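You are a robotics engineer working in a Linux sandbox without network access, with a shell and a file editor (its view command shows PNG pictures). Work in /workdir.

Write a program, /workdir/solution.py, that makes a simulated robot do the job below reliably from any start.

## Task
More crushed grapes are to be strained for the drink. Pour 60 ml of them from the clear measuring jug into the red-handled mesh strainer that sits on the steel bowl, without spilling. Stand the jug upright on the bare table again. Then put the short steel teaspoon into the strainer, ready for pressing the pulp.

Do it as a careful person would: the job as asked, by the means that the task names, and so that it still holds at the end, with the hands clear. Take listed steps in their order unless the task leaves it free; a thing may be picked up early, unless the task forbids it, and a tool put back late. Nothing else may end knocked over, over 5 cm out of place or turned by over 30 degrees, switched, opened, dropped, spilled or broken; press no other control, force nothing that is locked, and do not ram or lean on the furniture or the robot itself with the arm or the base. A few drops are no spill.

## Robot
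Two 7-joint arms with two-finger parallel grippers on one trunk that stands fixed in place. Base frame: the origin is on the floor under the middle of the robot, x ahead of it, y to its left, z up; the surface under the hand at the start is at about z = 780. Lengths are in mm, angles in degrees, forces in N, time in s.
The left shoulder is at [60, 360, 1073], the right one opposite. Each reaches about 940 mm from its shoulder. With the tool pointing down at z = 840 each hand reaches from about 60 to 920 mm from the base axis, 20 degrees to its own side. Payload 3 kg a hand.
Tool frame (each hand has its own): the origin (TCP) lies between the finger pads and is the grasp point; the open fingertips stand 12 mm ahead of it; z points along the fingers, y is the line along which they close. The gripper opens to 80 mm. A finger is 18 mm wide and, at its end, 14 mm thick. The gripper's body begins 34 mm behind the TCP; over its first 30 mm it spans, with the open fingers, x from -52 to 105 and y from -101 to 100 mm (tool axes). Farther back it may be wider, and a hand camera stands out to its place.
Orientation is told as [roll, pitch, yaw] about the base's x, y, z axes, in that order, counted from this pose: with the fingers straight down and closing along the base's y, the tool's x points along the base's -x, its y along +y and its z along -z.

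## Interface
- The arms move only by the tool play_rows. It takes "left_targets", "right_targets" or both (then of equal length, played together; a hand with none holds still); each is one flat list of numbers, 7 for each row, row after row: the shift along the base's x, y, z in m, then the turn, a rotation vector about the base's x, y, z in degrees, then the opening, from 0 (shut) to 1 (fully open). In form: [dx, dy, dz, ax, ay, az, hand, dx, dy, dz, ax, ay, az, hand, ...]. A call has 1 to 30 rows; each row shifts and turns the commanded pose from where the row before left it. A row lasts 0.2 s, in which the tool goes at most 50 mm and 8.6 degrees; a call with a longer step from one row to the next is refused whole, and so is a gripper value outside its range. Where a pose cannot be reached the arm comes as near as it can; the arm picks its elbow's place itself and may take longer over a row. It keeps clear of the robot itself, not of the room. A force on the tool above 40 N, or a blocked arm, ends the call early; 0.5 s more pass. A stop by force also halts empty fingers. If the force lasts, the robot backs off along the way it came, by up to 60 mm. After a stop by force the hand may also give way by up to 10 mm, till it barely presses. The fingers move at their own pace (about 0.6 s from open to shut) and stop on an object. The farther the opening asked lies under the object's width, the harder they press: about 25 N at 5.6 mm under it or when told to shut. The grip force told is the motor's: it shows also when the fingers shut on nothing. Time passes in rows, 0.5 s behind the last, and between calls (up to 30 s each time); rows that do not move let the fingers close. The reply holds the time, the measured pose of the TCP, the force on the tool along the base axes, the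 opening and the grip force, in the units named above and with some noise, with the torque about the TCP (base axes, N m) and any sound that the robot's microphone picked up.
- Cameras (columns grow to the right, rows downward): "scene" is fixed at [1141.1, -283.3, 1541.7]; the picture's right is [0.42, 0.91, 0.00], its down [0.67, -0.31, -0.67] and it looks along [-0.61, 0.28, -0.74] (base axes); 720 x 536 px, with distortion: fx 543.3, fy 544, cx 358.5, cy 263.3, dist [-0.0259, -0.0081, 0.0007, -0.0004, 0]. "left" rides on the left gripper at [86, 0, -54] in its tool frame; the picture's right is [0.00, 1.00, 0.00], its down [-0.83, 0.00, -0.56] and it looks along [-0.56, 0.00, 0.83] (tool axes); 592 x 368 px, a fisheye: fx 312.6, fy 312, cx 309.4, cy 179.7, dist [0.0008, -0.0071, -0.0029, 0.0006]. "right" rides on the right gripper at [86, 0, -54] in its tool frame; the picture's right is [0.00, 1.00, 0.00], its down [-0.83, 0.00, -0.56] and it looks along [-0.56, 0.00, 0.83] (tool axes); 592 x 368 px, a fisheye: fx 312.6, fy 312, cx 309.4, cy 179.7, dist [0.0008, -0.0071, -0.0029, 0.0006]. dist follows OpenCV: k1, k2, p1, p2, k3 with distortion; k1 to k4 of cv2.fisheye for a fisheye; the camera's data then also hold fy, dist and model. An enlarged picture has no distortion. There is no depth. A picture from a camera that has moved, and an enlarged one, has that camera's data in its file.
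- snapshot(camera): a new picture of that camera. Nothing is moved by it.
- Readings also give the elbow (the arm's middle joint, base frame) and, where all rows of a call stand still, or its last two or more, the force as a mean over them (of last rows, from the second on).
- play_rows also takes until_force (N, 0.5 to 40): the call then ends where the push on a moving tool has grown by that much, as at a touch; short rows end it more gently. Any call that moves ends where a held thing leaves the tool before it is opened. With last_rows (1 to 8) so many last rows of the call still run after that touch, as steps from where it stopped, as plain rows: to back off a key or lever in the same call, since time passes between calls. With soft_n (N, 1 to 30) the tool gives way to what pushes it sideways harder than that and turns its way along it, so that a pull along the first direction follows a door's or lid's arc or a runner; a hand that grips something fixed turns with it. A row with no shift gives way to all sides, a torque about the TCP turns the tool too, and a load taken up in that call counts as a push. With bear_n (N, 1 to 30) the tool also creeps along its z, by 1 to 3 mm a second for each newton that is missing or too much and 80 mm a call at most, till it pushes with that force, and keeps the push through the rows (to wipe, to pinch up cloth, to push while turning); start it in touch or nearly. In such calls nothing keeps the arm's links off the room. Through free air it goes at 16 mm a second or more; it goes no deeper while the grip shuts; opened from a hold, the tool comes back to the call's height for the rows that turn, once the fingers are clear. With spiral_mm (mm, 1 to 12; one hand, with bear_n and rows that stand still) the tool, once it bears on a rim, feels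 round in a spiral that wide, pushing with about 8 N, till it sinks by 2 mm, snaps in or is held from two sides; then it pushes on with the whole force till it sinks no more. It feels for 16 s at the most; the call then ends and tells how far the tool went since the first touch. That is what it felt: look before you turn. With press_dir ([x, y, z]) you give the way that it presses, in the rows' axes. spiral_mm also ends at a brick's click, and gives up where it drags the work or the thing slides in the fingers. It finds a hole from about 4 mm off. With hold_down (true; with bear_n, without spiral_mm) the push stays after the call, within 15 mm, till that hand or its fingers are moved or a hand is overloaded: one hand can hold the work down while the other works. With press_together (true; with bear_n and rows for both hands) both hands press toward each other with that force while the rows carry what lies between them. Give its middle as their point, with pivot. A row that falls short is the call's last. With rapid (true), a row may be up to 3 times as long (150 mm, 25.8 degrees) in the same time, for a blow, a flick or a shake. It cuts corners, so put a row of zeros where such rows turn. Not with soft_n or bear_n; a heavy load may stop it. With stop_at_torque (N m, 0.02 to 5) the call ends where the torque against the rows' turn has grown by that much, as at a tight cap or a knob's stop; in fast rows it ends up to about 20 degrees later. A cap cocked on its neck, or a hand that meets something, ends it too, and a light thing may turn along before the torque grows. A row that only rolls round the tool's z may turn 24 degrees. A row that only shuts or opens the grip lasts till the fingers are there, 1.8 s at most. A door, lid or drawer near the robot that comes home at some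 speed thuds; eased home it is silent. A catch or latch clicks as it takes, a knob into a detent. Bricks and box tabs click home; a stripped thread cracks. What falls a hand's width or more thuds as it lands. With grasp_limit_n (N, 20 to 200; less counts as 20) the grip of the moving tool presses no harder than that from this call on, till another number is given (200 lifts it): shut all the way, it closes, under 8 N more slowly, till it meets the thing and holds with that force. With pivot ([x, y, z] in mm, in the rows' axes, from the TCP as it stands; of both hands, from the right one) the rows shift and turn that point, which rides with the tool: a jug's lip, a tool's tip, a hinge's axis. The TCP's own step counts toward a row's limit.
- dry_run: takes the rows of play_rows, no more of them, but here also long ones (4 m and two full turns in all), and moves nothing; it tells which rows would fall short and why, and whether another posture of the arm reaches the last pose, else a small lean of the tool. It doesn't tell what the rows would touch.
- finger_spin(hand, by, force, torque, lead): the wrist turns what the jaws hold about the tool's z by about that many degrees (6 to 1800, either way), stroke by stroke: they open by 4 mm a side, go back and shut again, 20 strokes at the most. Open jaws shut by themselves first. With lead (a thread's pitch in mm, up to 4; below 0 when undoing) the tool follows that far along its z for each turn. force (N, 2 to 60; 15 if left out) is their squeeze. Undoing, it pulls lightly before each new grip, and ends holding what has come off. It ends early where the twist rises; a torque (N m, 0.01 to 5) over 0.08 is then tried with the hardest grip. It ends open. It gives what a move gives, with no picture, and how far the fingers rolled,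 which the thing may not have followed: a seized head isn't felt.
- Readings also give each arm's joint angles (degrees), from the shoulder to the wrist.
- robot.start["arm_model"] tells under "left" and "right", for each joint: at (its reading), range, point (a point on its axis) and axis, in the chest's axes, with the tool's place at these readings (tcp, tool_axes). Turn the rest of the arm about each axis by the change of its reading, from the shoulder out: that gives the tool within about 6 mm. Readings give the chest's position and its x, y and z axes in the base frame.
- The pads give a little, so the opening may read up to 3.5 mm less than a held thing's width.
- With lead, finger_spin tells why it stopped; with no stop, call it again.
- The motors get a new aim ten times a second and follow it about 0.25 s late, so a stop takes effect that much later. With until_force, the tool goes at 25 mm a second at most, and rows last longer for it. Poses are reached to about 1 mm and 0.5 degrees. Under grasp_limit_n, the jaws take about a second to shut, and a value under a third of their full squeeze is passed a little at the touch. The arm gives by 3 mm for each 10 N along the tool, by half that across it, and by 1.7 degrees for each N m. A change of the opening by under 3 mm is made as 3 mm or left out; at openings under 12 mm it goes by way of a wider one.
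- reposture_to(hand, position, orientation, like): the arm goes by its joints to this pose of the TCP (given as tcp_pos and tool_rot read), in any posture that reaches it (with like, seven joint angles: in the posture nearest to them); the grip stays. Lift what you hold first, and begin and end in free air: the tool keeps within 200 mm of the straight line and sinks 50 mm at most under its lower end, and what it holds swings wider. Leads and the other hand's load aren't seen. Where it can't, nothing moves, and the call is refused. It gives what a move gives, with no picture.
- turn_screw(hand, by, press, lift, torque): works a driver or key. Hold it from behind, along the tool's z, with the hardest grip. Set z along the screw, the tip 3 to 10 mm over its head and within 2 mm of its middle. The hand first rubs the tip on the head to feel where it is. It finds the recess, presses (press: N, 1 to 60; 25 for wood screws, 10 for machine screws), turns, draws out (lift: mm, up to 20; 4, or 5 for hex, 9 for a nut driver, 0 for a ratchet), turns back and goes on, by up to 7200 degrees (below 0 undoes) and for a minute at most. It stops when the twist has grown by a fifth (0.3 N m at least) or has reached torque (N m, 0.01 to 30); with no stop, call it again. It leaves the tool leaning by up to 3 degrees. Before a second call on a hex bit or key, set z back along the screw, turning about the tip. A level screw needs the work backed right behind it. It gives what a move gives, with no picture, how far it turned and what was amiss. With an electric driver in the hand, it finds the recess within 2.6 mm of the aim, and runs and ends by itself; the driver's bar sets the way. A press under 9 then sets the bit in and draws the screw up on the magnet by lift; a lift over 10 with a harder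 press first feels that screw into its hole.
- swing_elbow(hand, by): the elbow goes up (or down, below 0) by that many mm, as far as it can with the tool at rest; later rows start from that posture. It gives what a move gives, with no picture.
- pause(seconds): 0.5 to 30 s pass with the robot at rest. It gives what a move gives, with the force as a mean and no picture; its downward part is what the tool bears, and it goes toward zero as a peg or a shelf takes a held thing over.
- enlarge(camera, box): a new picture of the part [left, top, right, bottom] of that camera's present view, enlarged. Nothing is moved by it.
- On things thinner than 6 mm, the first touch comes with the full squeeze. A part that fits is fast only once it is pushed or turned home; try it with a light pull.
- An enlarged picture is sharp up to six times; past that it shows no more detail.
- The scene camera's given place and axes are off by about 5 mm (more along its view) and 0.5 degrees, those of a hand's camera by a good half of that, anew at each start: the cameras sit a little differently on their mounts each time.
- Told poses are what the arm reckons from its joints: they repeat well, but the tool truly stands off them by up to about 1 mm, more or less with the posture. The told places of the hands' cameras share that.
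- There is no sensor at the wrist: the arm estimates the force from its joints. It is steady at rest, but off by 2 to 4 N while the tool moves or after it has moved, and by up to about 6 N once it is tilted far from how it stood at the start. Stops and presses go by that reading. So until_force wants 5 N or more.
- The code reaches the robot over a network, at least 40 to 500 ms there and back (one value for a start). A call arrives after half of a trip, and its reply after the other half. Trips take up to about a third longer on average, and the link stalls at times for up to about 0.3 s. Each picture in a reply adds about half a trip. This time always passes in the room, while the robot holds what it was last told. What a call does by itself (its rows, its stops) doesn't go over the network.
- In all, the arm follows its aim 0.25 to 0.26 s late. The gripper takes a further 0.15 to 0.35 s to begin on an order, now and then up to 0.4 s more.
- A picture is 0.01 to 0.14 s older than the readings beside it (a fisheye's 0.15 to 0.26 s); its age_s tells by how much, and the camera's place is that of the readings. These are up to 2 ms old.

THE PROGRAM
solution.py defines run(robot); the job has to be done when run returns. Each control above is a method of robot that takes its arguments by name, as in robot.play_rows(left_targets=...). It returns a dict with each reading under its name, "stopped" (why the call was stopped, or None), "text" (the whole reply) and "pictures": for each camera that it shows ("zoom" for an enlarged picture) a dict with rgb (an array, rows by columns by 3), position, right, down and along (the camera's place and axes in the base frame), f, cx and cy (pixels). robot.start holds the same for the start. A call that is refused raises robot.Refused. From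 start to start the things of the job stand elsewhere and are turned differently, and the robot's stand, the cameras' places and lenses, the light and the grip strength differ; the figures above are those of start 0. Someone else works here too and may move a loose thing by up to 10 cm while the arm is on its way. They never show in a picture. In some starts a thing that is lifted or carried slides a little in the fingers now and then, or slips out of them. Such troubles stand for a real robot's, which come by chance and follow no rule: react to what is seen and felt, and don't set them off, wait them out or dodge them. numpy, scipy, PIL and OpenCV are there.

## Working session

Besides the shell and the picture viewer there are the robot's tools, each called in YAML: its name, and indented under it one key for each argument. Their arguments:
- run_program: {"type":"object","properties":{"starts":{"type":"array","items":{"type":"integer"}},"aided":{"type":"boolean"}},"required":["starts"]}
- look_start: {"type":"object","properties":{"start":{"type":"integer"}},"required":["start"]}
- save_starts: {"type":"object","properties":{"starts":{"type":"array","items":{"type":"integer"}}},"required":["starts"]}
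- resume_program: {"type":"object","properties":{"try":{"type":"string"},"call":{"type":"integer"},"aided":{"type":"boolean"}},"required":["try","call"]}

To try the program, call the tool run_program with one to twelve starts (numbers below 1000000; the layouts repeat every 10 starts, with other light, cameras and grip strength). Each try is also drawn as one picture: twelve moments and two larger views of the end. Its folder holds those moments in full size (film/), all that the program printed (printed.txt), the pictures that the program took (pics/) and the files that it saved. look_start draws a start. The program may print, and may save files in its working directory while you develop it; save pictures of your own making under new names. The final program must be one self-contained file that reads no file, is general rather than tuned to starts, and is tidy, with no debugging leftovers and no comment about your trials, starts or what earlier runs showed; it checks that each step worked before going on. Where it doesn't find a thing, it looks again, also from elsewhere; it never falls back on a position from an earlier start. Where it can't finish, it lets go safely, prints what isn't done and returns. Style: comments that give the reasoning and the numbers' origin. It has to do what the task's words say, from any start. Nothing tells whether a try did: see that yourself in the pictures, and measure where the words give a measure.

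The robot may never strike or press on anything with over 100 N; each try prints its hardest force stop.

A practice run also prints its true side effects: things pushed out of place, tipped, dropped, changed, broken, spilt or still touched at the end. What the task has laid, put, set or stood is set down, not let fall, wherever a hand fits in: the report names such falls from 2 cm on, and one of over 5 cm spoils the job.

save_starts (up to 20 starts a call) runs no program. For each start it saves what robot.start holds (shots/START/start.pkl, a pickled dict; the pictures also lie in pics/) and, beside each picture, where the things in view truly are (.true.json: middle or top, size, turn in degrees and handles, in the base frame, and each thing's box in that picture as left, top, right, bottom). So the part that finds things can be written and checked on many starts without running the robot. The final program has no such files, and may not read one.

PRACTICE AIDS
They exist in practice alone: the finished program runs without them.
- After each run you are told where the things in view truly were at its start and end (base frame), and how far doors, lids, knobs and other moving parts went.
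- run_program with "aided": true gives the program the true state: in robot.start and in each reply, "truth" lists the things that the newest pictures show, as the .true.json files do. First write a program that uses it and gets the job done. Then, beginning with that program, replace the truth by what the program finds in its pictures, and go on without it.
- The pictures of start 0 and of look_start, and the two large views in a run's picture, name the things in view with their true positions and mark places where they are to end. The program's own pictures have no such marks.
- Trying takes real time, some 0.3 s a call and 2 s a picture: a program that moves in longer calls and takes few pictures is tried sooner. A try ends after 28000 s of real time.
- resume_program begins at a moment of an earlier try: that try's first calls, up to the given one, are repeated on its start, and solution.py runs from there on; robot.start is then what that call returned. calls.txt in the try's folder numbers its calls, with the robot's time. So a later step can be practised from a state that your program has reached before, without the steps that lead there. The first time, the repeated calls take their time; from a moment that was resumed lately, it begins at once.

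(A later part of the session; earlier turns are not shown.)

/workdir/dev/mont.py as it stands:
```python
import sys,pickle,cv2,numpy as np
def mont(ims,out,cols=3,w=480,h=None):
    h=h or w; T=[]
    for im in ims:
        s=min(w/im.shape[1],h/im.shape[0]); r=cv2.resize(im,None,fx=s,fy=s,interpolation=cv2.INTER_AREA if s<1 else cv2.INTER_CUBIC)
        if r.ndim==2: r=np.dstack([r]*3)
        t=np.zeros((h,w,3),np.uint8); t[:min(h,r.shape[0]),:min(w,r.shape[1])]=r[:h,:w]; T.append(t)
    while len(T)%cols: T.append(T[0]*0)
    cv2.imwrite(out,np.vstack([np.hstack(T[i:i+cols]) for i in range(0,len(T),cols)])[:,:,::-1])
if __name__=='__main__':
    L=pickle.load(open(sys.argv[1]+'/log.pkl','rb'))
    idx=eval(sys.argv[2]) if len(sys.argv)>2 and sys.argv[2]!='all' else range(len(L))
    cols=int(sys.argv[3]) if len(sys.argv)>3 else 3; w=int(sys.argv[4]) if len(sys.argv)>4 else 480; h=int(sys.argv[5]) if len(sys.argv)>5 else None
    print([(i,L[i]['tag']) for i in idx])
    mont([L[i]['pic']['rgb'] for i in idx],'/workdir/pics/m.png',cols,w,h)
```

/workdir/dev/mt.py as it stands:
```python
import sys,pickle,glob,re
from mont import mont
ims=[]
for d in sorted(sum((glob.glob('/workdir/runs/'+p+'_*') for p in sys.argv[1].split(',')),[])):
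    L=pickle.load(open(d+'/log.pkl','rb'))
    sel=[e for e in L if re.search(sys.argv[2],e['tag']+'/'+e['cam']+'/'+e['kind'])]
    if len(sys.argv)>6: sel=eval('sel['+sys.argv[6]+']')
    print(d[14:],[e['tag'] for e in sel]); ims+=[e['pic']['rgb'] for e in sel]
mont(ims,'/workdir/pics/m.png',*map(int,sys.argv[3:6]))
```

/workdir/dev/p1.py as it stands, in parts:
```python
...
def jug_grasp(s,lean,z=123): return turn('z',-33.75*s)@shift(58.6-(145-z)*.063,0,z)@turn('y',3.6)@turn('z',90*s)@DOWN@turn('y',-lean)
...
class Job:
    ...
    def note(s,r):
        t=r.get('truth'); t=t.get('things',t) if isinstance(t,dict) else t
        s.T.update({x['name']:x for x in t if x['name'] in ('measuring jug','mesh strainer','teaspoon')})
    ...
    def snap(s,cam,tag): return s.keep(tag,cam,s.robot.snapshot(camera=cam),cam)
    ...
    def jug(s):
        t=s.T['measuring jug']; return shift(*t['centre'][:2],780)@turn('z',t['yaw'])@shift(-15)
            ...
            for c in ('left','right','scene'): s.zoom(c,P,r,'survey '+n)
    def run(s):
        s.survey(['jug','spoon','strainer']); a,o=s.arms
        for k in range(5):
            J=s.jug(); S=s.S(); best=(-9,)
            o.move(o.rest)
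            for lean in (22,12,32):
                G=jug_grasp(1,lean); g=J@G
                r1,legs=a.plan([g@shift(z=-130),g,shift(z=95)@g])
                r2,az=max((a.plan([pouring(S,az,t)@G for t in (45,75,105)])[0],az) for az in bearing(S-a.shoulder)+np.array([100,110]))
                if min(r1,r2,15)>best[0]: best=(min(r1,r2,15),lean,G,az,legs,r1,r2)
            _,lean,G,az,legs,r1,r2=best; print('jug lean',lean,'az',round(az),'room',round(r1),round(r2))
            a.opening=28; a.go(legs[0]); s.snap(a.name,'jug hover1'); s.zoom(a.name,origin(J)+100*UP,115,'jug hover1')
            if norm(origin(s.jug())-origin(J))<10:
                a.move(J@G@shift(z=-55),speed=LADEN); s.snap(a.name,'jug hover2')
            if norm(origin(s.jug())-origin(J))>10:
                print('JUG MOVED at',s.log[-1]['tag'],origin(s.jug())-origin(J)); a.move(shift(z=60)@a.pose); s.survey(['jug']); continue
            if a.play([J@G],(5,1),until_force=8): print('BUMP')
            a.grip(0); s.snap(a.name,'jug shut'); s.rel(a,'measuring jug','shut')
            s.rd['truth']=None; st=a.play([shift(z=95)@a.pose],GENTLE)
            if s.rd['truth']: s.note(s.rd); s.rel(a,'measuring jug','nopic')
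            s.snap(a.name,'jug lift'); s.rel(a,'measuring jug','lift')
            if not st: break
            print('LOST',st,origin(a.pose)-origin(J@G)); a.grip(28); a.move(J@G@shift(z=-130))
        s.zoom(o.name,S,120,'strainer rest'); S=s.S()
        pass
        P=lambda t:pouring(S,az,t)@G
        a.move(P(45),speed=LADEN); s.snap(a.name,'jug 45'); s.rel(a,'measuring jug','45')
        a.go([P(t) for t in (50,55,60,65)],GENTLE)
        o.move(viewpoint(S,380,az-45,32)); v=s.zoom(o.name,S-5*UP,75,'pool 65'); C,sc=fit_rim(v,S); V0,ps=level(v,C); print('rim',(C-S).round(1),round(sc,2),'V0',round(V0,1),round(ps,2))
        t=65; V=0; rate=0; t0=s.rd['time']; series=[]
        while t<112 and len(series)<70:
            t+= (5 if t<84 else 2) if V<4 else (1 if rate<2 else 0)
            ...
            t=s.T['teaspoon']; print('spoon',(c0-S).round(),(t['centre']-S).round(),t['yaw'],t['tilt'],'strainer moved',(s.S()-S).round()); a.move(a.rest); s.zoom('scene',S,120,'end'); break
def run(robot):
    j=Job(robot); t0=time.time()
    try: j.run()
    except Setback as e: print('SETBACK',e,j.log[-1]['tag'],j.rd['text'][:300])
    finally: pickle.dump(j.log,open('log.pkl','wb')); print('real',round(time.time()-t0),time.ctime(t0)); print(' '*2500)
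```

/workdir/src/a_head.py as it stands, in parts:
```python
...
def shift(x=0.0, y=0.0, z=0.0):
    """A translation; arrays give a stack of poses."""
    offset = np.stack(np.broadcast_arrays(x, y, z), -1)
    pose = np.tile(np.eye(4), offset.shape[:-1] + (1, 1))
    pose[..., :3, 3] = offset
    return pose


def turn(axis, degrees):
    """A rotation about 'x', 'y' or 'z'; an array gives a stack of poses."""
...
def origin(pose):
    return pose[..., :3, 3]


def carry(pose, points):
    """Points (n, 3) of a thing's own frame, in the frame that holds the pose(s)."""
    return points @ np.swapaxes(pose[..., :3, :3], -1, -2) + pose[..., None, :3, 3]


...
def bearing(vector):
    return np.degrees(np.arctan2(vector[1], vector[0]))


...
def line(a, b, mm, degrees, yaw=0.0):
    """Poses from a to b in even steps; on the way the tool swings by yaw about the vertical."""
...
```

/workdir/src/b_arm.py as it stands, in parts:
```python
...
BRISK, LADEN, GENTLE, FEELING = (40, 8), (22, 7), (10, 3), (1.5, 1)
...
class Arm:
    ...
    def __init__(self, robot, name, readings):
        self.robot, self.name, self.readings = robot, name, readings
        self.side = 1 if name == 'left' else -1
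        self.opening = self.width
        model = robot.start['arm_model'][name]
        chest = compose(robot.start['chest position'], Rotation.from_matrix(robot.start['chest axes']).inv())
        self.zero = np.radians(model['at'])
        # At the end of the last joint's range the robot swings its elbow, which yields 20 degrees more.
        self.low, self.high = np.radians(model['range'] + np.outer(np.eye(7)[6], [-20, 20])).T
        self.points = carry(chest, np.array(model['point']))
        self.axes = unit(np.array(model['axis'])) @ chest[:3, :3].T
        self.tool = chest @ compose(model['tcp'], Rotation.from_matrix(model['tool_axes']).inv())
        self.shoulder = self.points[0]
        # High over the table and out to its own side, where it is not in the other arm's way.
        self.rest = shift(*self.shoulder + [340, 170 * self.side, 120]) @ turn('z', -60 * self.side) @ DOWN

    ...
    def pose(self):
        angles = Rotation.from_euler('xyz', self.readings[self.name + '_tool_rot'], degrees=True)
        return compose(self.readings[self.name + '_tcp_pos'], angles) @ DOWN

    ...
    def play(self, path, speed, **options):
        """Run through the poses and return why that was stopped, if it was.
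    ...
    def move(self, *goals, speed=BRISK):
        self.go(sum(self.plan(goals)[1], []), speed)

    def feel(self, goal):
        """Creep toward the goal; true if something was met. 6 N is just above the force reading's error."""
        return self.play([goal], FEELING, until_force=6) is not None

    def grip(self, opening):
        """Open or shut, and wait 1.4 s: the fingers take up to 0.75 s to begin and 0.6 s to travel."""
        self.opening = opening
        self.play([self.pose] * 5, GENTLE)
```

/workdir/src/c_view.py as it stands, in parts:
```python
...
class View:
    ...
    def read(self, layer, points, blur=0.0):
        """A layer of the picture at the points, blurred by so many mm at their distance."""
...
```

```bash
cd /workdir; for d in runs/01[4-9]*; do echo == $d; sed 's/np.float64//g; s/  */ /g; s/, /,/g' $d/printed.txt; done
```

```text
== runs/014_start1
jug lean 22 az 92 room 30 35
 shut 18 w 3.1 37.1 [[12,41,53],[-34,-26,59]] tilt 0 [25,9,-40,135,20,60,-172]
 nopic 21 w 3.1 37.2 [[19,38,69],[-27,-27,74]] tilt 2 [25,-3,-40,131,10,71,-162]
 lift 21 w 3.1 37.2 [[18,39,69],[-27,-27,74]] tilt 2 [25,-3,-40,131,10,71,-162]
 45 29 w 3.1 37.0 [[19,39,69],[-26,-27,74]] tilt 46 [38,46,-24,74,87,45,-54]
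rim [-6.5 0.2 1.4] 0.6 V0 21.7 0.22
37.5:70:1 38.7:75:1 39.9:80:2 41.1:85:1 42.1:87:1 43.1:89:1 44.1:91:1 45.1:93:1 46.1:95:12 47.1:95:24 48.1:95:32 49.2:95:39 50.2:95:43 51.2:95:46 52.2:95:50 53.2:95:51 54.2:96:54 55.2:96:57
after [(60.7),(60.7)]
 after 57 w 2.9 37.3 [[21,41,69],[-25,-25,76]] tilt 75 [22,46,-11,82,116,64,-78]
 back 76 w 2.9 37.0 [[20,40,69],[-26,-27,75]] tilt 1 [24,3,-39,134,15,64,-168]
down True [ 0.7 0.3 18.9] [0.4,0.8,-2.7]
spoon left 20 191 room 29 41
table True [-0.1 0.1 -0.6] [-0.5,0.6,-0.5] [-0.2 -0.1 0.5] [-0.3,0.7,-0.5]
 shut 101 w 6.0 36.8 [[18,0,19]] tilt 2 [46,57,20,72,-28,72,-19]
 lift 105 w 6.0 37.3 [[19,-1,20]] tilt 2 [46,43,22,68,-24,90,-24]
 over 111 w 6.0 36.8 [[19,-1,19]] tilt 17 [5,50,28,62,-26,69,-137]
 in False 117 w 6.0 36.9 [[18,0,20]] tilt 17 [5,58,26,65,-28,59,-136]
spoon [-35. -7. 0.] [-36. -7. -7.] -168.0 20 strainer moved [0. 0. 0.]
real 710 Thu Dec 24 05:50:21 2026
 
== runs/014_start16
jug lean 22 az 86 room 33 41
 shut 24 w 3.0 39.9 [[11,41,52],[-34,-27,58]] tilt 0 [43,10,-7,130,-1,62,-195]
 nopic 26 w 3.0 39.6 [[12,39,52],[-34,-27,58]] tilt 1 [42,1,-6,126,-2,75,-194]
 lift 26 w 3.0 39.6 [[11,40,52],[-34,-27,58]] tilt 1 [42,1,-6,126,-2,75,-194]
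 45 35 w 3.0 40.3 [[12,40,52],[-34,-27,58]] tilt 45 [42,31,-16,95,88,39,-65]
rim [-6. -1. -1.3] 0.76 V0 22.5 0.26
43.1:70:0 44.2:75:0 45.4:80:0 46.5:85:0 47.5:87:5 48.4:87:14 49.3:87:19 50.3:87:25 51.2:87:29 52.2:87:33 53.1:87:36 54.1:87:39 55.0:87:44 56.0:87:45 56.9:88:48 57.9:88:52 58.8:88:52 59.8:89:54 60.7:89:59
after [(59.9),(59.9)]
 after 63 w 3.0 40.4 [[11,39,52],[-33,-27,58]] tilt 69 [31,32,-12,100,112,60,-82]
 back 80 w 3.0 40.2 [[12,40,53],[-33,-27,58]] tilt 1 [42,6,-6,129,-2,67,-194]
down True [-0.1 0.2 0.2] [3.3,1.5,-1.8]
spoon left 20 201 room 28 38
table True [-0.1 -0.3 -0.9] [3.1,0.8,0.9] [ 0. -0.1 0.1] [2.8,1.6,0.0]
 shut 112 w 6.2 39.9 [[18,0,19]] tilt 2 [39,45,18,98,-52,38,-82]
 lift 117 w 6.2 40.1 [[18,0,19]] tilt 3 [33,27,27,100,-38,53,-95]
 over 121 w 6.2 39.4 [[18,0,19]] tilt 17 [10,36,24,85,-20,60,-120]
 in False 127 w 6.2 39.7 [[18,-1,18]] tilt 17 [11,44,21,88,-24,50,-117]
spoon [-34. -12. 1.] [-35. -13. -7.] -159.0 20 strainer moved [0. 0. 0.]
real 829 Thu Dec 24 05:50:21 2026
 
== runs/014_start2
jug lean 12 az 87 room 17 40
 shut 19 w 2.9 27.8 [[3,41,53],[-44,-26,51]] tilt 0 [37,-5,-7,157,22,20,-76]
 nopic 22 w 2.9 28.8 [[3,41,54],[-43,-26,51]] tilt 1 [33,-20,-5,154,11,37,-67]
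 lift 22 w 2.9 28.8 [[3,41,54],[-43,-26,52]] tilt 1 [33,-20,-5,154,11,37,-67]
 45 28 w 2.9 27.8 [[4,41,55],[-42,-25,52]] tilt 45 [28,40,-4,77,62,46,-45]
rim [-6. -5.4 1.9] 0.6 V0 22.5 0.12
35.5:70:0 36.8:75:0 38.1:80:0 39.4:85:0 40.5:87:0 41.5:89:10 42.8:89:18 43.9:89:24 45.0:89:26 46.1:90:30 47.2:90:36 48.2:90:41 49.3:90:46 50.4:90:48 51.5:91:50 52.6:91:53 53.7:91:56 54.8:91:59
after [(61.4),(61.4)]
 after 57 w 2.9 27.9 [[3,41,54],[-43,-25,52]] tilt 71 [12,42,10,84,89,55,-71]
 back 70 w 2.9 28.2 [[3,41,54],[-43,-26,52]] tilt 0 [34,-12,-5,157,16,26,-70]
down True [-0.4 -0.6 0.6] [-1.1,-1.0,-0.4]
spoon right 30 -166 room 4 40
table True [ 0.2 0.1 -0.8] [-0.1,0.0,0.9] [ 0.3 -0. 0.3] [0.3,0.3,0.6]
 shut 101 w 6.5 28.1 [[17,0,24]] tilt 2 [1,7,-8,162,83,30,22]
 lift 106 w 6.5 27.7 [[17,0,23]] tilt 2 [-11,-36,-4,168,36,51,71]
 over 117 w 6.0 27.6 [[13,0,24]] tilt 18 [9,46,33,74,-35,54,-146]
 in False 122 w 6.0 28.1 [[13,0,23]] tilt 19 [10,55,29,75,-38,45,-144]
spoon [-38. -9. 1.] [-39. -9. -7.] -165.0 22 strainer moved [0. 0. 0.]
real 766 Thu Dec 24 05:50:53 2026
 
== runs/014_start3
jug lean 22 az 91 room 30 42
 shut 27 w 3.5 21.4 [[11,40,53],[-33,-27,59]] tilt 0 [22,11,-41,132,12,62,-188]
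 nopic 31 w 13.3 16.0 [[17,6,75],[-29,-55,48]] tilt 28 [23,-1,-41,128,3,75,-180]
 lift 31 w 13.3 16.0 [[18,39,66],[-28,-27,72]] tilt 1 [23,-1,-41,128,3,75,-180]
 45 38 w 2.9 21.0 [[19,40,66],[-26,-26,73]] tilt 45 [42,37,-25,87,90,44,-61]
rim [-2.7 -7.2 7.8] 0.58 V0 22.5 0.18
46.8:70:-1 49.0:75:-1 50.9:80:-1 52.9:85:-1 54.5:87:-1 56.2:89:-1 58.0:91:-1 59.6:93:11 61.4:93:20 63.2:93:28 65.0:93:34 66.6:93:37 68.3:93:41 70.0:93:44 71.6:94:45 73.3:95:48 75.0:96:50 76.7:97:52 78.5:98:56 80.1:98:59
after [(61.4),(61.4)]
 after 83 w 2.9 20.8 [[24,41,64],[-21,-26,75]] tilt 75 [27,40,-17,95,120,71,-82]
 back 102 w 2.9 21.0 [[30,40,76],[-15,-27,86]] tilt 8 [21,5,-40,131,8,67,-185]
down True [ 0.8 0.7 32.4] [-0.5,-0.7,-1.2]
spoon right 20 -163 room 31 36
table True [-0. 0.2 -0.5] [-0.4,-0.4,-2.4] [0.3 0.3 0.4] [-0.1,0.3,-3.2]
 shut 132 w 6.4 21.0 [[18,0,19]] tilt 4 [13,25,24,138,43,10,81]
 lift 138 w 6.4 20.6 [[19,0,19]] tilt 4 [15,-5,19,140,31,37,98]
SETBACK the right hand did not get to its place (stopped in row 6 (right hand): the held thing left the tool; the commanded pose is now the measured one) spoon lift time: 140.1
left_tcp_pos: [400.0,529.8,1193.3]
left_tool_rot: [0.1,-0.1,-59.9]
left_ft_force: [0.2,-0.2,0.5]
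left_ft_torque: [0.01,-0.13,-0.15]
left_gripper_width: 27.8
left_gripper_force: 0.0
left_joint angles: [1.0,-35.4,-21.0,132.0,-12.1,81.7,-74.5]
left_elbow: [-59.8,392.0,1375.2
real 855 Thu Dec 24 05:50:52 2026
 
== runs/014_start5
jug lean 22 az 87 room 15 42
 shut 26 w 3.1 29.8 [[11,40,53],[-34,-27,58]] tilt 0 [24,12,6,130,-30,49,118]
 nopic 30 w 3.1 30.0 [[11,39,53],[-35,-28,58]] tilt 1 [24,2,6,127,-25,60,112]
 lift 30 w 3.1 30.0 [[11,39,54],[-34,-27,58]] tilt 1 [24,2,6,127,-25,60,112]
 45 37 w 3.1 30.3 [[12,41,53],[-33,-26,58]] tilt 45 [-22,70,71,86,-38,20,6]
rim [-4.3 -2.9 9. ] 0.51 V0 22.5 0.12
46.0:70:-2 48.0:75:-2 49.9:80:-2 51.8:85:5 53.5:85:14 55.2:85:21 56.9:85:28 58.7:85:34 60.5:85:39 62.3:85:44 64.0:85:48 65.9:85:50 67.8:86:53 69.5:87:56 71.2:88:60
after [(62.8),(62.8)]
 after 74 w 3.1 30.1 [[11,40,53],[-35,-27,58]] tilt 68 [-27,70,73,92,39,14,-62]
 back 91 w 3.1 30.2 [[13,40,53],[-33,-26,58]] tilt 1 [108,38,-80,129,21,51,80]
down True [0.4 0.5 0.8] [1.3,-4.6,-3.0]
spoon right 20 -166 room 35 40
table True [ 0. -0. -0.6] [0.0,-1.4,1.6] [ 0.1 -0.2 0.4] [1.1,-0.8,0.4]
 shut 125 w 6.2 30.6 [[18,0,19]] tilt 3 [23,30,-2,120,14,49,18]
 lift 130 w 6.2 29.6 [[18,0,19]] tilt 3 [22,10,-3,117,10,72,24]
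 over 140 w 6.2 30.2 [[18,0,19]] tilt 17 [16,52,26,59,-24,69,-154]
 in False 146 w 6.2 30.0 [[18,-1,19]] tilt 18 [16,60,24,60,-25,60,-153]
spoon [-35. -9. 0.] [-35. -9. -7.] -166.0 20 strainer moved [0. 0. 0.]
real 1007 Thu Dec 24 05:50:21 2026
 
== runs/014_start8
jug lean 12 az 86 room 1 43
 shut 17 w 2.9 21.6 [[3,40,54],[-43,-26,51]] tilt 0 [-7,-18,13,172,-6,14,15]
 nopic 20 w 2.9 21.1 [[4,40,54],[-43,-26,51]] tilt 1 [-1,-37,8,168,-1,37,10]
 lift 20 w 2.9 21.1 [[4,40,54],[-43,-26,51]] tilt 1 [-1,-37,8,168,-1,37,10]
 45 27 w 2.9 21.3 [[4,40,54],[-42,-26,52]] tilt 45 [22,31,8,92,59,38,-49]
rim [-2.6 1.3 1.6] 0.57 V0 21.0 0.25
33.9:70:0 35.4:75:0 36.7:80:0 38.0:85:0 39.0:87:0 40.1:89:0 41.2:91:4 42.2:91:9 43.2:91:15 44.3:91:19 45.4:91:22 46.4:91:25 47.4:91:27 48.5:91:28 49.5:92:32 50.6:92:34 51.6:92:37 52.7:92:38 53.8:93:40 55.0:93:42 56.0:94:44 57.1:94:45 58.1:95:48 59.1:95:51 60.2:95:53 61.2:95:55 62.2:96:56 63.3:97:59
after [(60.1),(61.5)]
 after 65 w 2.9 21.2 [[4,41,53],[-43,-26,51]] tilt 78 [3,37,18,96,94,59,-80]
 back 81 w 2.9 20.7 [[3,40,54],[-43,-26,51]] tilt 0 [-2,-27,8,171,-4,24,13]
down True [ 0.5 -0.3 -0.1] [0.6,-1.7,0.4]
spoon left 20 201 room 34 39
table True [ 0.4 -0.3 -0.3] [0.4,-0.2,1.5] [ 0.4 -0.3 0.8] [0.7,-0.3,0.4]
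 shut 110 w 6.4 21.6 [[18,0,20]] tilt 2 [11,22,10,137,41,25,57]
 lift 115 w 6.4 20.7 [[18,0,20]] tilt 2 [12,-4,6,138,28,49,74]
 over 124 w 6.4 20.9 [[18,0,19]] tilt 17 [6,38,29,84,-25,61,-118]
 in False 130 w 6.4 21.0 [[17,0,19]] tilt 18 [7,46,26,87,-29,51,-115]
spoon [-34. -13. 1.] [-35. -13. -7.] -159.0 20 strainer moved [0. 0. 0.]
real 921 Thu Dec 24 05:50:21 2026
 
```

```bash
cd /workdir; python3 - <<'E'
import pickle
for n in (1,3):
    L=pickle.load(open(f'runs/014_start{n}/log.pkl','rb')); last=None
    for e in L:
        t=e['truth']['mesh strainer']; k=(t['centre'],t['yaw'])
        if k!=last: print(n,e['tag'],e['time'],k); last=k
E
python3 - <<'E'
s=open('/workdir/dev/p1.py').read()
a=s.index('    def run(s):'); b=s.index('def run(robot)')
s=s[:a]+'''    def run(s):
        a,o=s.arms; o.move(o.rest)
        if 'measuring jug' not in s.T: a.move(a.rest); s.snap('scene','')
        s.prev=None
        def watch(path,speed):
            poses=[a.pose]
            for g in path: poses+=line(poses[-1],g,*speed)
            for k in range(1,len(poses),3):
                st=a.play(poses[k:k+3],(50,8.5)); s.note(s.rd); t=s.T['measuring jug']; c=carry(inv(a.pose@inv(G)),np.array([t['centre']]))[0]-[15,0,72]
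                if st or norm(c-s.prev)>2.2 or a.width>4: print(' t%.1f h%d'%(s.rd['time']-t0,origin(a.pose)[2]-origin(J@G)[2]),c.round().astype(int).tolist(),t['tilt'],a.width,s.rd['left_gripper_force'],st or ''); s.prev=c
                if st: return False
            return True
        for k in range(3):
            J=s.jug(); G=jug_grasp(1,12,117); a.opening=28; a.move(J@G@shift(z=-70)); s.snap('left',''); 
            if norm(origin(s.jug())-origin(J))>5: print('moved'); J=s.jug(); a.move(J@G@shift(z=-70))
            a.move(J@G@shift(z=-6),speed=GENTLE)
            if k==0: print('palm',a.feel(J@G@shift(z=8)),(origin(a.pose)-origin(J@G)).round(1))
            a.move(J@G); a.grip(0); t0=s.rd['time']; s.prev=np.zeros(3); print('grasp',a.width,s.rd['left_gripper_force'])
            H=shift(z=110)@J@G; M=shift(540,100,890)@turn('z',bearing(J[:,0]))@G
            if watch([H],GENTLE) and watch([M,H,M,H],GENTLE) and watch([shift(z=45)@J@G],GENTLE):
                a.move(shift(z=6-s.prev[2])@J@G,speed=GENTLE); a.feel(shift(z=-5)@J@G); print(' down %.0f'%(s.rd['time']-t0),(origin(a.pose)-origin(J@G)).round(1)[2])
            a.grip(28); a.move(shift(z=100)@J@G); s.note(s.rd)
            if s.T['measuring jug']['tilt']>10: print('FELL'); return
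'''+s[b:]
open('/workdir/dev/p2.py','w').write(s)
E
cat src/a_head.py src/b_arm.py src/c_view.py dev/p2.py > solution.py
```

```text
1 survey 3.4 ([793.0, 121.0, 830.0], -112.0)
1 jug 45 29.2 ([790.0, 118.0, 830.0], -107.0)
1 jug back 75.7 ([789.0, 125.0, 830.0], -117.0)
3 survey 4.5 ([743.0, 121.0, 830.0], -112.0)
3 pool 93 59.6 ([742.0, 121.0, 830.0], -112.0)
3 jug back 101.6 ([758.0, 143.0, 830.0], -144.0)
```

run_program:
  starts: [0,1,3,4,10,11,13,20]
  aided: true

```text
start 0: the program ran to its end; ended at 133 s after 92 calls; force stops 0; side effects: none; picture: runs/015_start0/film.png
truly, at the start (base frame, mm): measuring jug middle [516.0, 4.0, 852.0], turned -24.0 degrees; mesh strainer middle [793.0, 21.0, 830.0], turned -112.0 degrees; dark wooden table top [870.0, 0.0, 780.0], turned -90.0 degrees; teaspoon middle [565.0, -220.0, 784.0], turned 12.0 degrees; black grape middle [724.0, 340.0, 791.0], turned -83.0 degrees; black grape middle [715.0, 364.0, 790.0], turned -174.0 degrees; black grape middle [710.0, 391.0, 791.0], turned 67.0 degrees; black grape middle [756.0, 336.0, 791.0], turned 39.0 degrees; black grape middle [728.0, 407.0, 790.0], turned 144.0 degrees; black grape middle [757.0, 369.0, 791.0], turned 119.0 degrees; grape dish middle [760.0, 375.0, 798.0], turned -90.0 degrees; black grape middle [755.0, 395.0, 790.0], turned -19.0 degrees; black grape middle [794.0, 331.0, 791.0], turned -145.0 degrees; black grape middle [786.0, 353.0, 790.0], turned -62.0 degrees; black grape middle [750.0, 422.0, 790.0], turned 12.0 degrees; black grape middle [780.0, 381.0, 791.0], turned -44.0 degrees
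truly, at the end (base frame, mm): measuring jug middle [519.0, 1.0, 852.0], turned -24.0 degrees; mesh strainer middle [793.0, 21.0, 830.0], turned -112.0 degrees; dark wooden table top [870.0, 0.0, 780.0], turned -90.0 degrees; teaspoon middle [565.0, -220.0, 784.0], turned 12.0 degrees; steel bowl middle [845.0, -2.0, 812.0], turned -90.0 degrees; pineapple print placemat middle [848.0, 0.0, 781.0], its own corners [[668.0, 260.0, 781.0], [668.0, -260.0, 781.0], [1028.0, -260.0, 781.0], [1028.0, 260.0, 781.0]], 100% lying open; ice cube middle [740.0, -317.0, 792.0], turned 102.0 degrees; ice cube middle [714.0, -338.0, 792.0], turned -104.0 degrees; ice cube middle [703.0, -367.0, 792.0], turned 148.0 degrees; ice cube middle [756.0, -346.0, 792.0], turned 146.0 degrees; ice dish middle [745.0, -365.0, 798.0], turned -90.0 degrees; ice cube middle [745.0, -378.0, 792.0], turned 132.0 degrees

start 1: the program crashed; ended at 0 s after 1 calls; force stops 0; side effects: none; picture: runs/015_start1/film.png
truly, at the start (base frame, mm): measuring jug middle [510.0, 398.0, 852.0], turned 161.0 degrees; mesh strainer middle [793.0, 121.0, 830.0], turned -112.0 degrees; teaspoon middle [436.0, -189.0, 784.0], turned -92.0 degrees; ice cube middle [714.0, -239.0, 792.0], turned -104.0 degrees; ice cube middle [703.0, -267.0, 792.0], turned 148.0 degrees; ice cube middle [740.0, -217.0, 792.0], turned 102.0 degrees; ice cube middle [756.0, -246.0, 792.0], turned 146.0 degrees; ice dish middle [745.0, -265.0, 798.0], turned -90.0 degrees; ice cube middle [716.0, -302.0, 792.0], turned 147.0 degrees
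truly, at the end (base frame, mm): measuring jug middle [510.0, 398.0, 852.0], turned 161.0 degrees; mesh strainer middle [793.0, 121.0, 830.0], turned -112.0 degrees; teaspoon middle [436.0, -189.0, 784.0], turned -92.0 degrees; ice cube middle [714.0, -239.0, 792.0], turned -104.0 degrees; ice cube middle [703.0, -267.0, 792.0], turned 148.0 degrees; ice cube middle [740.0, -217.0, 792.0], turned 102.0 degrees; ice cube middle [756.0, -246.0, 792.0], turned 146.0 degrees; ice dish middle [745.0, -265.0, 798.0], turned -90.0 degrees; ice cube middle [716.0, -302.0, 792.0], turned 147.0 degrees
                                                                                                                                                                                                                                                                                                                                                                                                                                                                                                                                                                                                                                                                                                                                                                                                                                                                                                                                                                                                                                                                                                                                                                                                                                                                                                                                                                                                                                                                                                                                               
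Traceback (most recent call last):
  File "solution.py", line 375, in run
    try: j.run()
         ~~~~~^^
  File "solution.py", line 351, in run
    a,o=s.arms; o.move(o.rest)
                ~~~~~~^^^^^^^^
  File "solution.py", line 211, in move
    self.go(sum(self.plan(goals)[1], []), speed)
    ~~~~~~~^^^^^^^^^^^^^^^^^^^^^^^^^^^^^^^^^^^^^
  File "solution.py", line 205, in go
    stopped = self.play(path, speed)
  File "solution.py", line 197, in play
    reply = self.robot.play_rows(**{self.name + '_targets': part.ravel().tolist()}, **options)
Refused: 1.00125 is not a number from 0 to 1

start 3: the program ran to its end; ended at 293 s after 188 calls; force stops 0; side effects: none; picture: runs/015_start3/film.png
truly, at the start (base frame, mm): measuring jug middle [486.0, 443.0, 852.0], turned 144.0 degrees; mesh strainer middle [743.0, 121.0, 830.0], turned -112.0 degrees; dark wooden table top [820.0, 100.0, 780.0], turned -90.0 degrees; teaspoon middle [461.0, -33.0, 784.0], turned -88.0 degrees; ice cube middle [690.0, -217.0, 792.0], turned 102.0 degrees; ice cube middle [664.0, -239.0, 792.0], turned -104.0 degrees; ice cube middle [706.0, -246.0, 792.0], turned 146.0 degrees; ice cube middle [653.0, -267.0, 792.0], turned 148.0 degrees; ice dish middle [695.0, -265.0, 798.0], turned -90.0 degrees; ice cube middle [695.0, -278.0, 792.0], turned 132.0 degrees; ice cube middle [740.0, -251.0, 792.0], turned 3.0 degrees; ribbed glass middle [840.0, -235.0, 838.0], turned -90.0 degrees; ice cube middle [666.0, -302.0, 792.0], turned 147.0 degrees; ice cube middle [733.0, -290.0, 792.0], turned -3.0 degrees; ice cube middle [701.0, -311.0, 792.0], turned -140.0 degrees; ribbed glass middle [850.0, -330.0, 838.0], turned -73.0 degrees
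truly, at the end (base frame, mm): measuring jug middle [484.0, 445.0, 852.0], turned 144.0 degrees; mesh strainer middle [743.0, 121.0, 830.0], turned -112.0 degrees; dark wooden table top [820.0, 100.0, 780.0], turned -90.0 degrees; teaspoon middle [461.0, -33.0, 784.0], turned -88.0 degrees; black grape middle [660.0, 491.0, 791.0], turned 67.0 degrees; black grape middle [665.0, 464.0, 790.0], turned -174.0 degrees; black grape middle [678.0, 507.0, 790.0], turned 144.0 degrees; black grape middle [674.0, 440.0, 791.0], turned -83.0 degrees; black grape middle [700.0, 521.0, 790.0], turned 12.0 degrees; black grape middle [705.0, 495.0, 790.0], turned -19.0 degrees; black grape middle [707.0, 468.0, 791.0], turned 119.0 degrees; grape dish middle [710.0, 475.0, 798.0], turned -90.0 degrees; black grape middle [706.0, 435.0, 791.0], turned 39.0 degrees; kitchen scale tare button middle [644.0, 665.0, 799.0], slid to -0.0 (shut 0.0, open 2.0); black grape middle [730.0, 481.0, 791.0], turned -44.0 degrees; black grape middle [732.0, 517.0, 791.0], turned -5.0 degrees
truly, parts that move: kitchen scale tare button slides from 0 (shut) to 2 (open) mm: -0 at the start, -0 to -0 on the way, -0 at the end

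start 4: the program ran to its end; ended at 140 s after 104 calls; force stops 0; side effects: none; picture: runs/015_start4/film.png
truly, at the start (base frame, mm): measuring jug middle [466.0, 187.0, 852.0], turned -101.0 degrees; mesh strainer middle [743.0, 71.0, 830.0], turned -112.0 degrees; dark wooden table top [820.0, 50.0, 780.0], turned -90.0 degrees; teaspoon middle [462.0, -296.0, 784.0], turned 176.0 degrees; ice cube middle [653.0, -317.0, 792.0], turned 148.0 degrees; ice cube middle [664.0, -289.0, 792.0], turned -104.0 degrees; ice cube middle [690.0, -267.0, 792.0], turned 102.0 degrees; ice cube middle [666.0, -352.0, 792.0], turned 147.0 degrees; ice dish middle [695.0, -315.0, 798.0], turned -90.0 degrees; ice cube middle [695.0, -328.0, 792.0], turned 132.0 degrees; ice cube middle [706.0, -296.0, 792.0], turned 146.0 degrees; ice cube middle [701.0, -361.0, 792.0], turned -140.0 degrees; black grape middle [674.0, 390.0, 791.0], turned -83.0 degrees; ice cube middle [740.0, -301.0, 792.0], turned 3.0 degrees; ice cube middle [733.0, -340.0, 792.0], turned -3.0 degrees; black grape middle [706.0, 385.0, 791.0], turned 39.0 degrees
truly, at the end (base frame, mm): measuring jug middle [466.0, 184.0, 852.0], turned -101.0 degrees; mesh strainer middle [743.0, 71.0, 830.0], turned -112.0 degrees; dark wooden table top [820.0, 50.0, 780.0], turned -90.0 degrees; teaspoon middle [462.0, -296.0, 784.0], turned 176.0 degrees; black grape middle [674.0, 390.0, 791.0], turned -83.0 degrees; black grape middle [665.0, 414.0, 790.0], turned -174.0 degrees; black grape middle [706.0, 385.0, 791.0], turned 39.0 degrees; black grape middle [660.0, 441.0, 791.0], turned 67.0 degrees; steel bowl middle [795.0, 48.0, 812.0], turned -90.0 degrees; black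 grape middle [707.0, 418.0, 791.0], turned 119.0 degrees; black grape middle [744.0, 381.0, 791.0], turned -145.0 degrees; grape dish middle [710.0, 425.0, 798.0], turned -90.0 degrees; black grape middle [678.0, 457.0, 790.0], turned 144.0 degrees; pineapple print placemat middle [798.0, 50.0, 781.0], its own corners [[618.0, 310.0, 781.0], [618.0, -210.0, 781.0], [978.0, -210.0, 781.0], [978.0, 310.0, 781.0]], 100% lying open; black grape middle [736.0, 403.0, 790.0], turned -62.0 degrees; black grape middle [705.0, 445.0, 790.0], turned -19.0 degrees

start 10: the program ran to its end; ended at 120 s after 92 calls; force stops 0; side effects: none; picture: runs/015_start10/film.png
truly, at the start (base frame, mm): measuring jug middle [516.0, 4.0, 852.0], turned -24.0 degrees; mesh strainer middle [793.0, 21.0, 830.0], turned -112.0 degrees; teaspoon middle [565.0, -220.0, 784.0], turned 12.0 degrees; black grape middle [724.0, 340.0, 791.0], turned -83.0 degrees; black grape middle [715.0, 364.0, 790.0], turned -174.0 degrees; black grape middle [756.0, 336.0, 791.0], turned 39.0 degrees; black grape middle [710.0, 391.0, 791.0], turned 67.0 degrees; black grape middle [757.0, 369.0, 791.0], turned 119.0 degrees; grape dish middle [760.0, 375.0, 798.0], turned -90.0 degrees; ice cube middle [714.0, -338.0, 792.0], turned -104.0 degrees; black grape middle [728.0, 407.0, 790.0], turned 144.0 degrees; black grape middle [794.0, 331.0, 791.0], turned -145.0 degrees; ice cube middle [703.0, -367.0, 792.0], turned 148.0 degrees; black grape middle [786.0, 353.0, 790.0], turned -62.0 degrees; ice cube middle [740.0, -317.0, 792.0], turned 102.0 degrees; black grape middle [755.0, 395.0, 790.0], turned -19.0 degrees
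truly, at the end (base frame, mm): measuring jug middle [519.0, 2.0, 852.0], turned -24.0 degrees; mesh strainer middle [793.0, 21.0, 830.0], turned -112.0 degrees; teaspoon middle [565.0, -220.0, 784.0], turned 12.0 degrees; steel bowl middle [845.0, -2.0, 812.0], turned -90.0 degrees; pineapple print placemat middle [848.0, 0.0, 781.0], its own corners [[668.0, 260.0, 781.0], [668.0, -260.0, 781.0], [1028.0, -260.0, 781.0], [1028.0, 260.0, 781.0]], 100% lying open; ice cube middle [740.0, -317.0, 792.0], turned 102.0 degrees; ice cube middle [714.0, -338.0, 792.0], turned -104.0 degrees; ice cube middle [703.0, -367.0, 792.0], turned 148.0 degrees; ice cube middle [756.0, -346.0, 792.0], turned 146.0 degrees; ice dish middle [745.0, -365.0, 798.0], turned -90.0 degrees; ice cube middle [745.0, -378.0, 792.0], turned 132.0 degrees

start 11: the program ran to its end; ended at 253 s after 170 calls; force stops 0; side effects: none; picture: runs/015_start11/film.png
truly, at the start (base frame, mm): measuring jug middle [510.0, 398.0, 852.0], turned 161.0 degrees; mesh strainer middle [793.0, 121.0, 830.0], turned -112.0 degrees; teaspoon middle [436.0, -189.0, 784.0], turned -92.0 degrees; ice cube middle [714.0, -239.0, 792.0], turned -104.0 degrees; ice cube middle [703.0, -267.0, 792.0], turned 148.0 degrees; ice cube middle [740.0, -217.0, 792.0], turned 102.0 degrees; ice cube middle [756.0, -246.0, 792.0], turned 146.0 degrees; ice dish middle [745.0, -265.0, 798.0], turned -90.0 degrees; ice cube middle [716.0, -302.0, 792.0], turned 147.0 degrees; ice cube middle [745.0, -278.0, 792.0], turned 132.0 degrees; ice cube middle [790.0, -251.0, 792.0], turned 3.0 degrees; ice cube middle [751.0, -311.0, 792.0], turned -140.0 degrees; ice cube middle [783.0,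 -290.0, 792.0], turned -3.0 degrees; ribbed glass middle [890.0, -235.0, 838.0], turned -90.0 degrees; lemon half middle [725.0, -445.0, 813.0], turned -90.0 degrees; black grape middle [724.0, 440.0, 791.0], turned -83.0 degrees
truly, at the end (base frame, mm): measuring jug middle [507.0, 401.0, 852.0], turned 161.0 degrees; mesh strainer middle [793.0, 121.0, 830.0], turned -112.0 degrees; teaspoon middle [436.0, -189.0, 784.0], turned -92.0 degrees; black grape middle [710.0, 491.0, 791.0], turned 67.0 degrees; black grape middle [715.0, 464.0, 790.0], turned -174.0 degrees; black grape middle [724.0, 440.0, 791.0], turned -83.0 degrees; black grape middle [728.0, 507.0, 790.0], turned 144.0 degrees; black grape middle [756.0, 435.0, 791.0], turned 39.0 degrees; black grape middle [757.0, 468.0, 791.0], turned 119.0 degrees; grape dish middle [760.0, 475.0, 798.0], turned -90.0 degrees
truly, parts that move: kitchen scale tare button slides from 0 (shut) to 2 (open) mm: -0 at the start, -0 to -0 on the way, -0 at the end

start 13: the program crashed; ended at 0 s after 1 calls; force stops 0; side effects: none; picture: runs/015_start13/film.png
truly, at the start (base frame, mm): measuring jug middle [486.0, 443.0, 852.0], turned 144.0 degrees; mesh strainer middle [743.0, 121.0, 830.0], turned -112.0 degrees; teaspoon middle [461.0, -33.0, 784.0], turned -88.0 degrees; ice cube middle [690.0, -217.0, 792.0], turned 102.0 degrees; ice cube middle [664.0, -239.0, 792.0], turned -104.0 degrees; ice cube middle [706.0, -246.0, 792.0], turned 146.0 degrees; ice cube middle [653.0, -267.0, 792.0], turned 148.0 degrees; ice dish middle [695.0, -265.0, 798.0], turned -90.0 degrees; ice cube middle [740.0, -251.0, 792.0], turned 3.0 degrees; ice cube middle [695.0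, -278.0, 792.0], turned 132.0 degrees; ribbed glass middle [840.0, -235.0, 838.0], turned -90.0 degrees; ice cube middle [666.0, -302.0, 792.0], turned 147.0 degrees; ice cube middle [733.0, -290.0, 792.0], turned -3.0 degrees; ice cube middle [701.0, -311.0, 792.0], turned -140.0 degrees; ribbed glass middle [850.0, -330.0, 838.0], turned -73.0 degrees; steel bowl middle [795.0, 98.0, 812.0], turned -90.0 degrees
truly, at the end (base frame, mm): measuring jug middle [486.0, 443.0, 852.0], turned 144.0 degrees; mesh strainer middle [743.0, 121.0, 830.0], turned -112.0 degrees; teaspoon middle [461.0, -33.0, 784.0], turned -88.0 degrees; ice cube middle [690.0, -217.0, 792.0], turned 102.0 degrees; ice cube middle [664.0, -239.0, 792.0], turned -104.0 degrees; ice cube middle [706.0, -246.0, 792.0], turned 146.0 degrees; ice cube middle [653.0, -267.0, 792.0], turned 148.0 degrees; ice dish middle [695.0, -265.0, 798.0], turned -90.0 degrees; ice cube middle [740.0, -251.0, 792.0], turned 3.0 degrees; ice cube middle [695.0, -278.0, 792.0], turned 132.0 degrees; ribbed glass middle [840.0, -235.0, 838.0], turned -90.0 degrees; ice cube middle [666.0, -302.0, 792.0], turned 147.0 degrees; ice cube middle [733.0, -290.0, 792.0], turned -3.0 degrees; ice cube middle [701.0, -311.0, 792.0], turned -140.0 degrees; ribbed glass middle [850.0, -330.0, 838.0], turned -73.0 degrees; steel bowl middle [795.0, 98.0, 812.0], turned -90.0 degrees
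                                                                                                                                                                                                                                                                                                                                                                                                                                                                                                                                                                                                                                                                                                                                                                                                                                                                                                                                                                                                                                                                                                                                                                                                                                                                                                                                                                                                                                                                                                                                               
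Traceback (most recent call last):
  File "solution.py", line 375, in run
    try: j.run()
         ~~~~~^^
  File "solution.py", line 351, in run
    a,o=s.arms; o.move(o.rest)
                ~~~~~~^^^^^^^^
  File "solution.py", line 211, in move
    self.go(sum(self.plan(goals)[1], []), speed)
    ~~~~~~~^^^^^^^^^^^^^^^^^^^^^^^^^^^^^^^^^^^^^
  File "solution.py", line 205, in go
    stopped = self.play(path, speed)
  File "solution.py", line 197, in play
    reply = self.robot.play_rows(**{self.name + '_targets': part.ravel().tolist()}, **options)
Refused: 1.00125 is not a number from 0 to 1

start 20: the program ran to its end; ended at 139 s after 92 calls; force stops 0; side effects: none; picture: runs/015_start20/film.png
truly, at the start (base frame, mm): measuring jug middle [516.0, 4.0, 852.0], turned -24.0 degrees; mesh strainer middle [793.0, 21.0, 830.0], turned -112.0 degrees; dark wooden table top [870.0, 0.0, 780.0], turned -90.0 degrees; teaspoon middle [565.0, -220.0, 784.0], turned 11.0 degrees; black grape middle [724.0, 340.0, 791.0], turned -83.0 degrees; black grape middle [756.0, 335.0, 791.0], turned 39.0 degrees; black grape middle [715.0, 364.0, 790.0], turned -174.0 degrees; black grape middle [794.0, 331.0, 791.0], turned -145.0 degrees; black grape middle [757.0, 368.0, 791.0], turned 119.0 degrees; black grape middle [786.0, 353.0, 790.0], turned -62.0 degrees; grape dish middle [760.0, 375.0, 798.0], turned -90.0 degrees; black grape middle [710.0, 391.0, 791.0], turned 67.0 degrees; steel bowl middle [845.0, -2.0, 812.0], turned -90.0 degrees; black grape middle [780.0, 381.0, 791.0], turned -44.0 degrees; black grape middle [755.0, 395.0, 790.0], turned -19.0 degrees; black grape middle [807.0, 369.0, 790.0], turned 50.0 degrees
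truly, at the end (base frame, mm): measuring jug middle [520.0, 0.0, 852.0], turned -24.0 degrees; mesh strainer middle [793.0, 21.0, 830.0], turned -112.0 degrees; dark wooden table top [870.0, 0.0, 780.0], turned -90.0 degrees; teaspoon middle [565.0, -220.0, 784.0], turned 11.0 degrees; steel bowl middle [845.0, -2.0, 812.0], turned -90.0 degrees; pineapple print placemat middle [848.0, 0.0, 781.0], its own corners [[668.0, 260.0, 781.0], [668.0, -260.0, 781.0], [1028.0, -260.0, 781.0], [1028.0, 260.0, 781.0]], 100% lying open; ice cube middle [740.0, -317.0, 792.0], turned 102.0 degrees; ice cube middle [714.0, -339.0, 792.0], turned -104.0 degrees; ice cube middle [703.0, -367.0, 792.0], turned 148.0 degrees; ice cube middle [756.0, -346.0, 792.0], turned 146.0 degrees; ice dish middle [745.0, -365.0, 798.0], turned -90.0 degrees; ice cube middle [745.0, -378.0, 792.0], turned 132.0 degrees
```

```bash
cd /workdir; cat > dev/pr.sh <<'E'
for d in /workdir/runs/$1*; do echo == ${d##*/}; sed 's/np.float64//g; s/  */ /g; s/, /,/g' $d/printed.txt | grep -v '^ *$' | grep -E "${2:-.}"; done
E
bash dev/pr.sh 015
```

```text
== 015_start0
palm True [ 1.1 0.8 -3.1]
grasp 2.9 25.3
 down 32 0.3
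grasp 2.9 24.6
 down 32 0.9
grasp 2.9 25.1
 down 31 0.3
real 236 Thu Dec 24 06:10:08 2026
== 015_start1
real 0 Thu Dec 24 06:10:09 2026
Traceback (most recent call last):
 File "solution.py",line 375,in run
 try: j.run()
 ~~~~~^^
 File "solution.py",line 351,in run
 a,o=s.arms; o.move(o.rest)
 ~~~~~~^^^^^^^^
 File "solution.py",line 211,in move
 self.go(sum(self.plan(goals)[1],[]),speed)
 ~~~~~~~^^^^^^^^^^^^^^^^^^^^^^^^^^^^^^^^^^^^^
 File "solution.py",line 205,in go
 stopped = self.play(path,speed)
 File "solution.py",line 197,in play
 reply = self.robot.play_rows(**{self.name + '_targets': part.ravel().tolist()},**options)
Refused: 1.00125 is not a number from 0 to 1
== 015_start10
palm True [ 0.6 0.4 -2.8]
grasp 2.9 41.1
 down 28 0.0
grasp 2.9 41.1
 down 28 0.7
grasp 2.9 40.7
 down 29 1.2
real 208 Thu Dec 24 06:10:06 2026
== 015_start11
palm True [-0.2 -0.5 -2.9]
grasp 3.0 39.2
 down 70 0.5
grasp 3.0 38.8
 down 70 -0.1
grasp 2.8 38.6
 down 69 1.1
real 458 Thu Dec 24 06:09:31 2026
== 015_start13
real 0 Thu Dec 24 06:10:07 2026
Traceback (most recent call last):
 File "solution.py",line 375,in run
 try: j.run()
 ~~~~~^^
 File "solution.py",line 351,in run
 a,o=s.arms; o.move(o.rest)
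 ~~~~~~^^^^^^^^
 File "solution.py",line 211,in move
 self.go(sum(self.plan(goals)[1],[]),speed)
 ~~~~~~~^^^^^^^^^^^^^^^^^^^^^^^^^^^^^^^^^^^^^
 File "solution.py",line 205,in go
 stopped = self.play(path,speed)
 File "solution.py",line 197,in play
 reply = self.robot.play_rows(**{self.name + '_targets': part.ravel().tolist()},**options)
Refused: 1.00125 is not a number from 0 to 1
== 015_start20
palm True [ 1.2 0.8 -2.9]
grasp 2.9 38.8
 t5.7 h110 [1,1,-11] 1 2.9 39.3 
 down 33 10.6
grasp 2.9 39.0
 down 33 0.4
grasp 2.9 39.0
 down 33 1.3
real 268 Thu Dec 24 06:09:29 2026
== 015_start3
palm True [ 0.3 -0. -2.4]
grasp 3.2 20.9
 t4.6 h82 [1,-2,0] 1 2.9 20.7 
 t16.5 h109 [16,-7,-21] 17 8.4 15.0 
 t18.0 h110 [1,0,-13] 0 2.9 21.0 
 down 83 13.6
grasp 2.9 20.7
 down 82 0.7
grasp 2.9 20.6
 down 83 0.8
real 527 Thu Dec 24 06:09:33 2026
== 015_start4
palm True [ 0.3 -0.4 -2.9]
grasp 3.1 22.1
 t25.3 h110 [2,-1,1] 1 3.1 21.9 
 down 35 -0.1
grasp 3.1 21.3
 t16.7 h110 [2,0,1] 1 3.1 22.5 
 down 35 -0.2
grasp 3.1 22.0
 t1.5 h26 [1,0,-15] 1 3.1 22.3 
 down 35 15.0
real 255 Thu Dec 24 06:09:32 2026
```

```bash
cd /workdir; sed -i 's/        self.opening = self.width/        self.opening = 80.0/' src/b_arm.py; python3 dev/mt.py 014 '^survey/' 3 500 320 >/dev/null
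```

```text
(no output)
```

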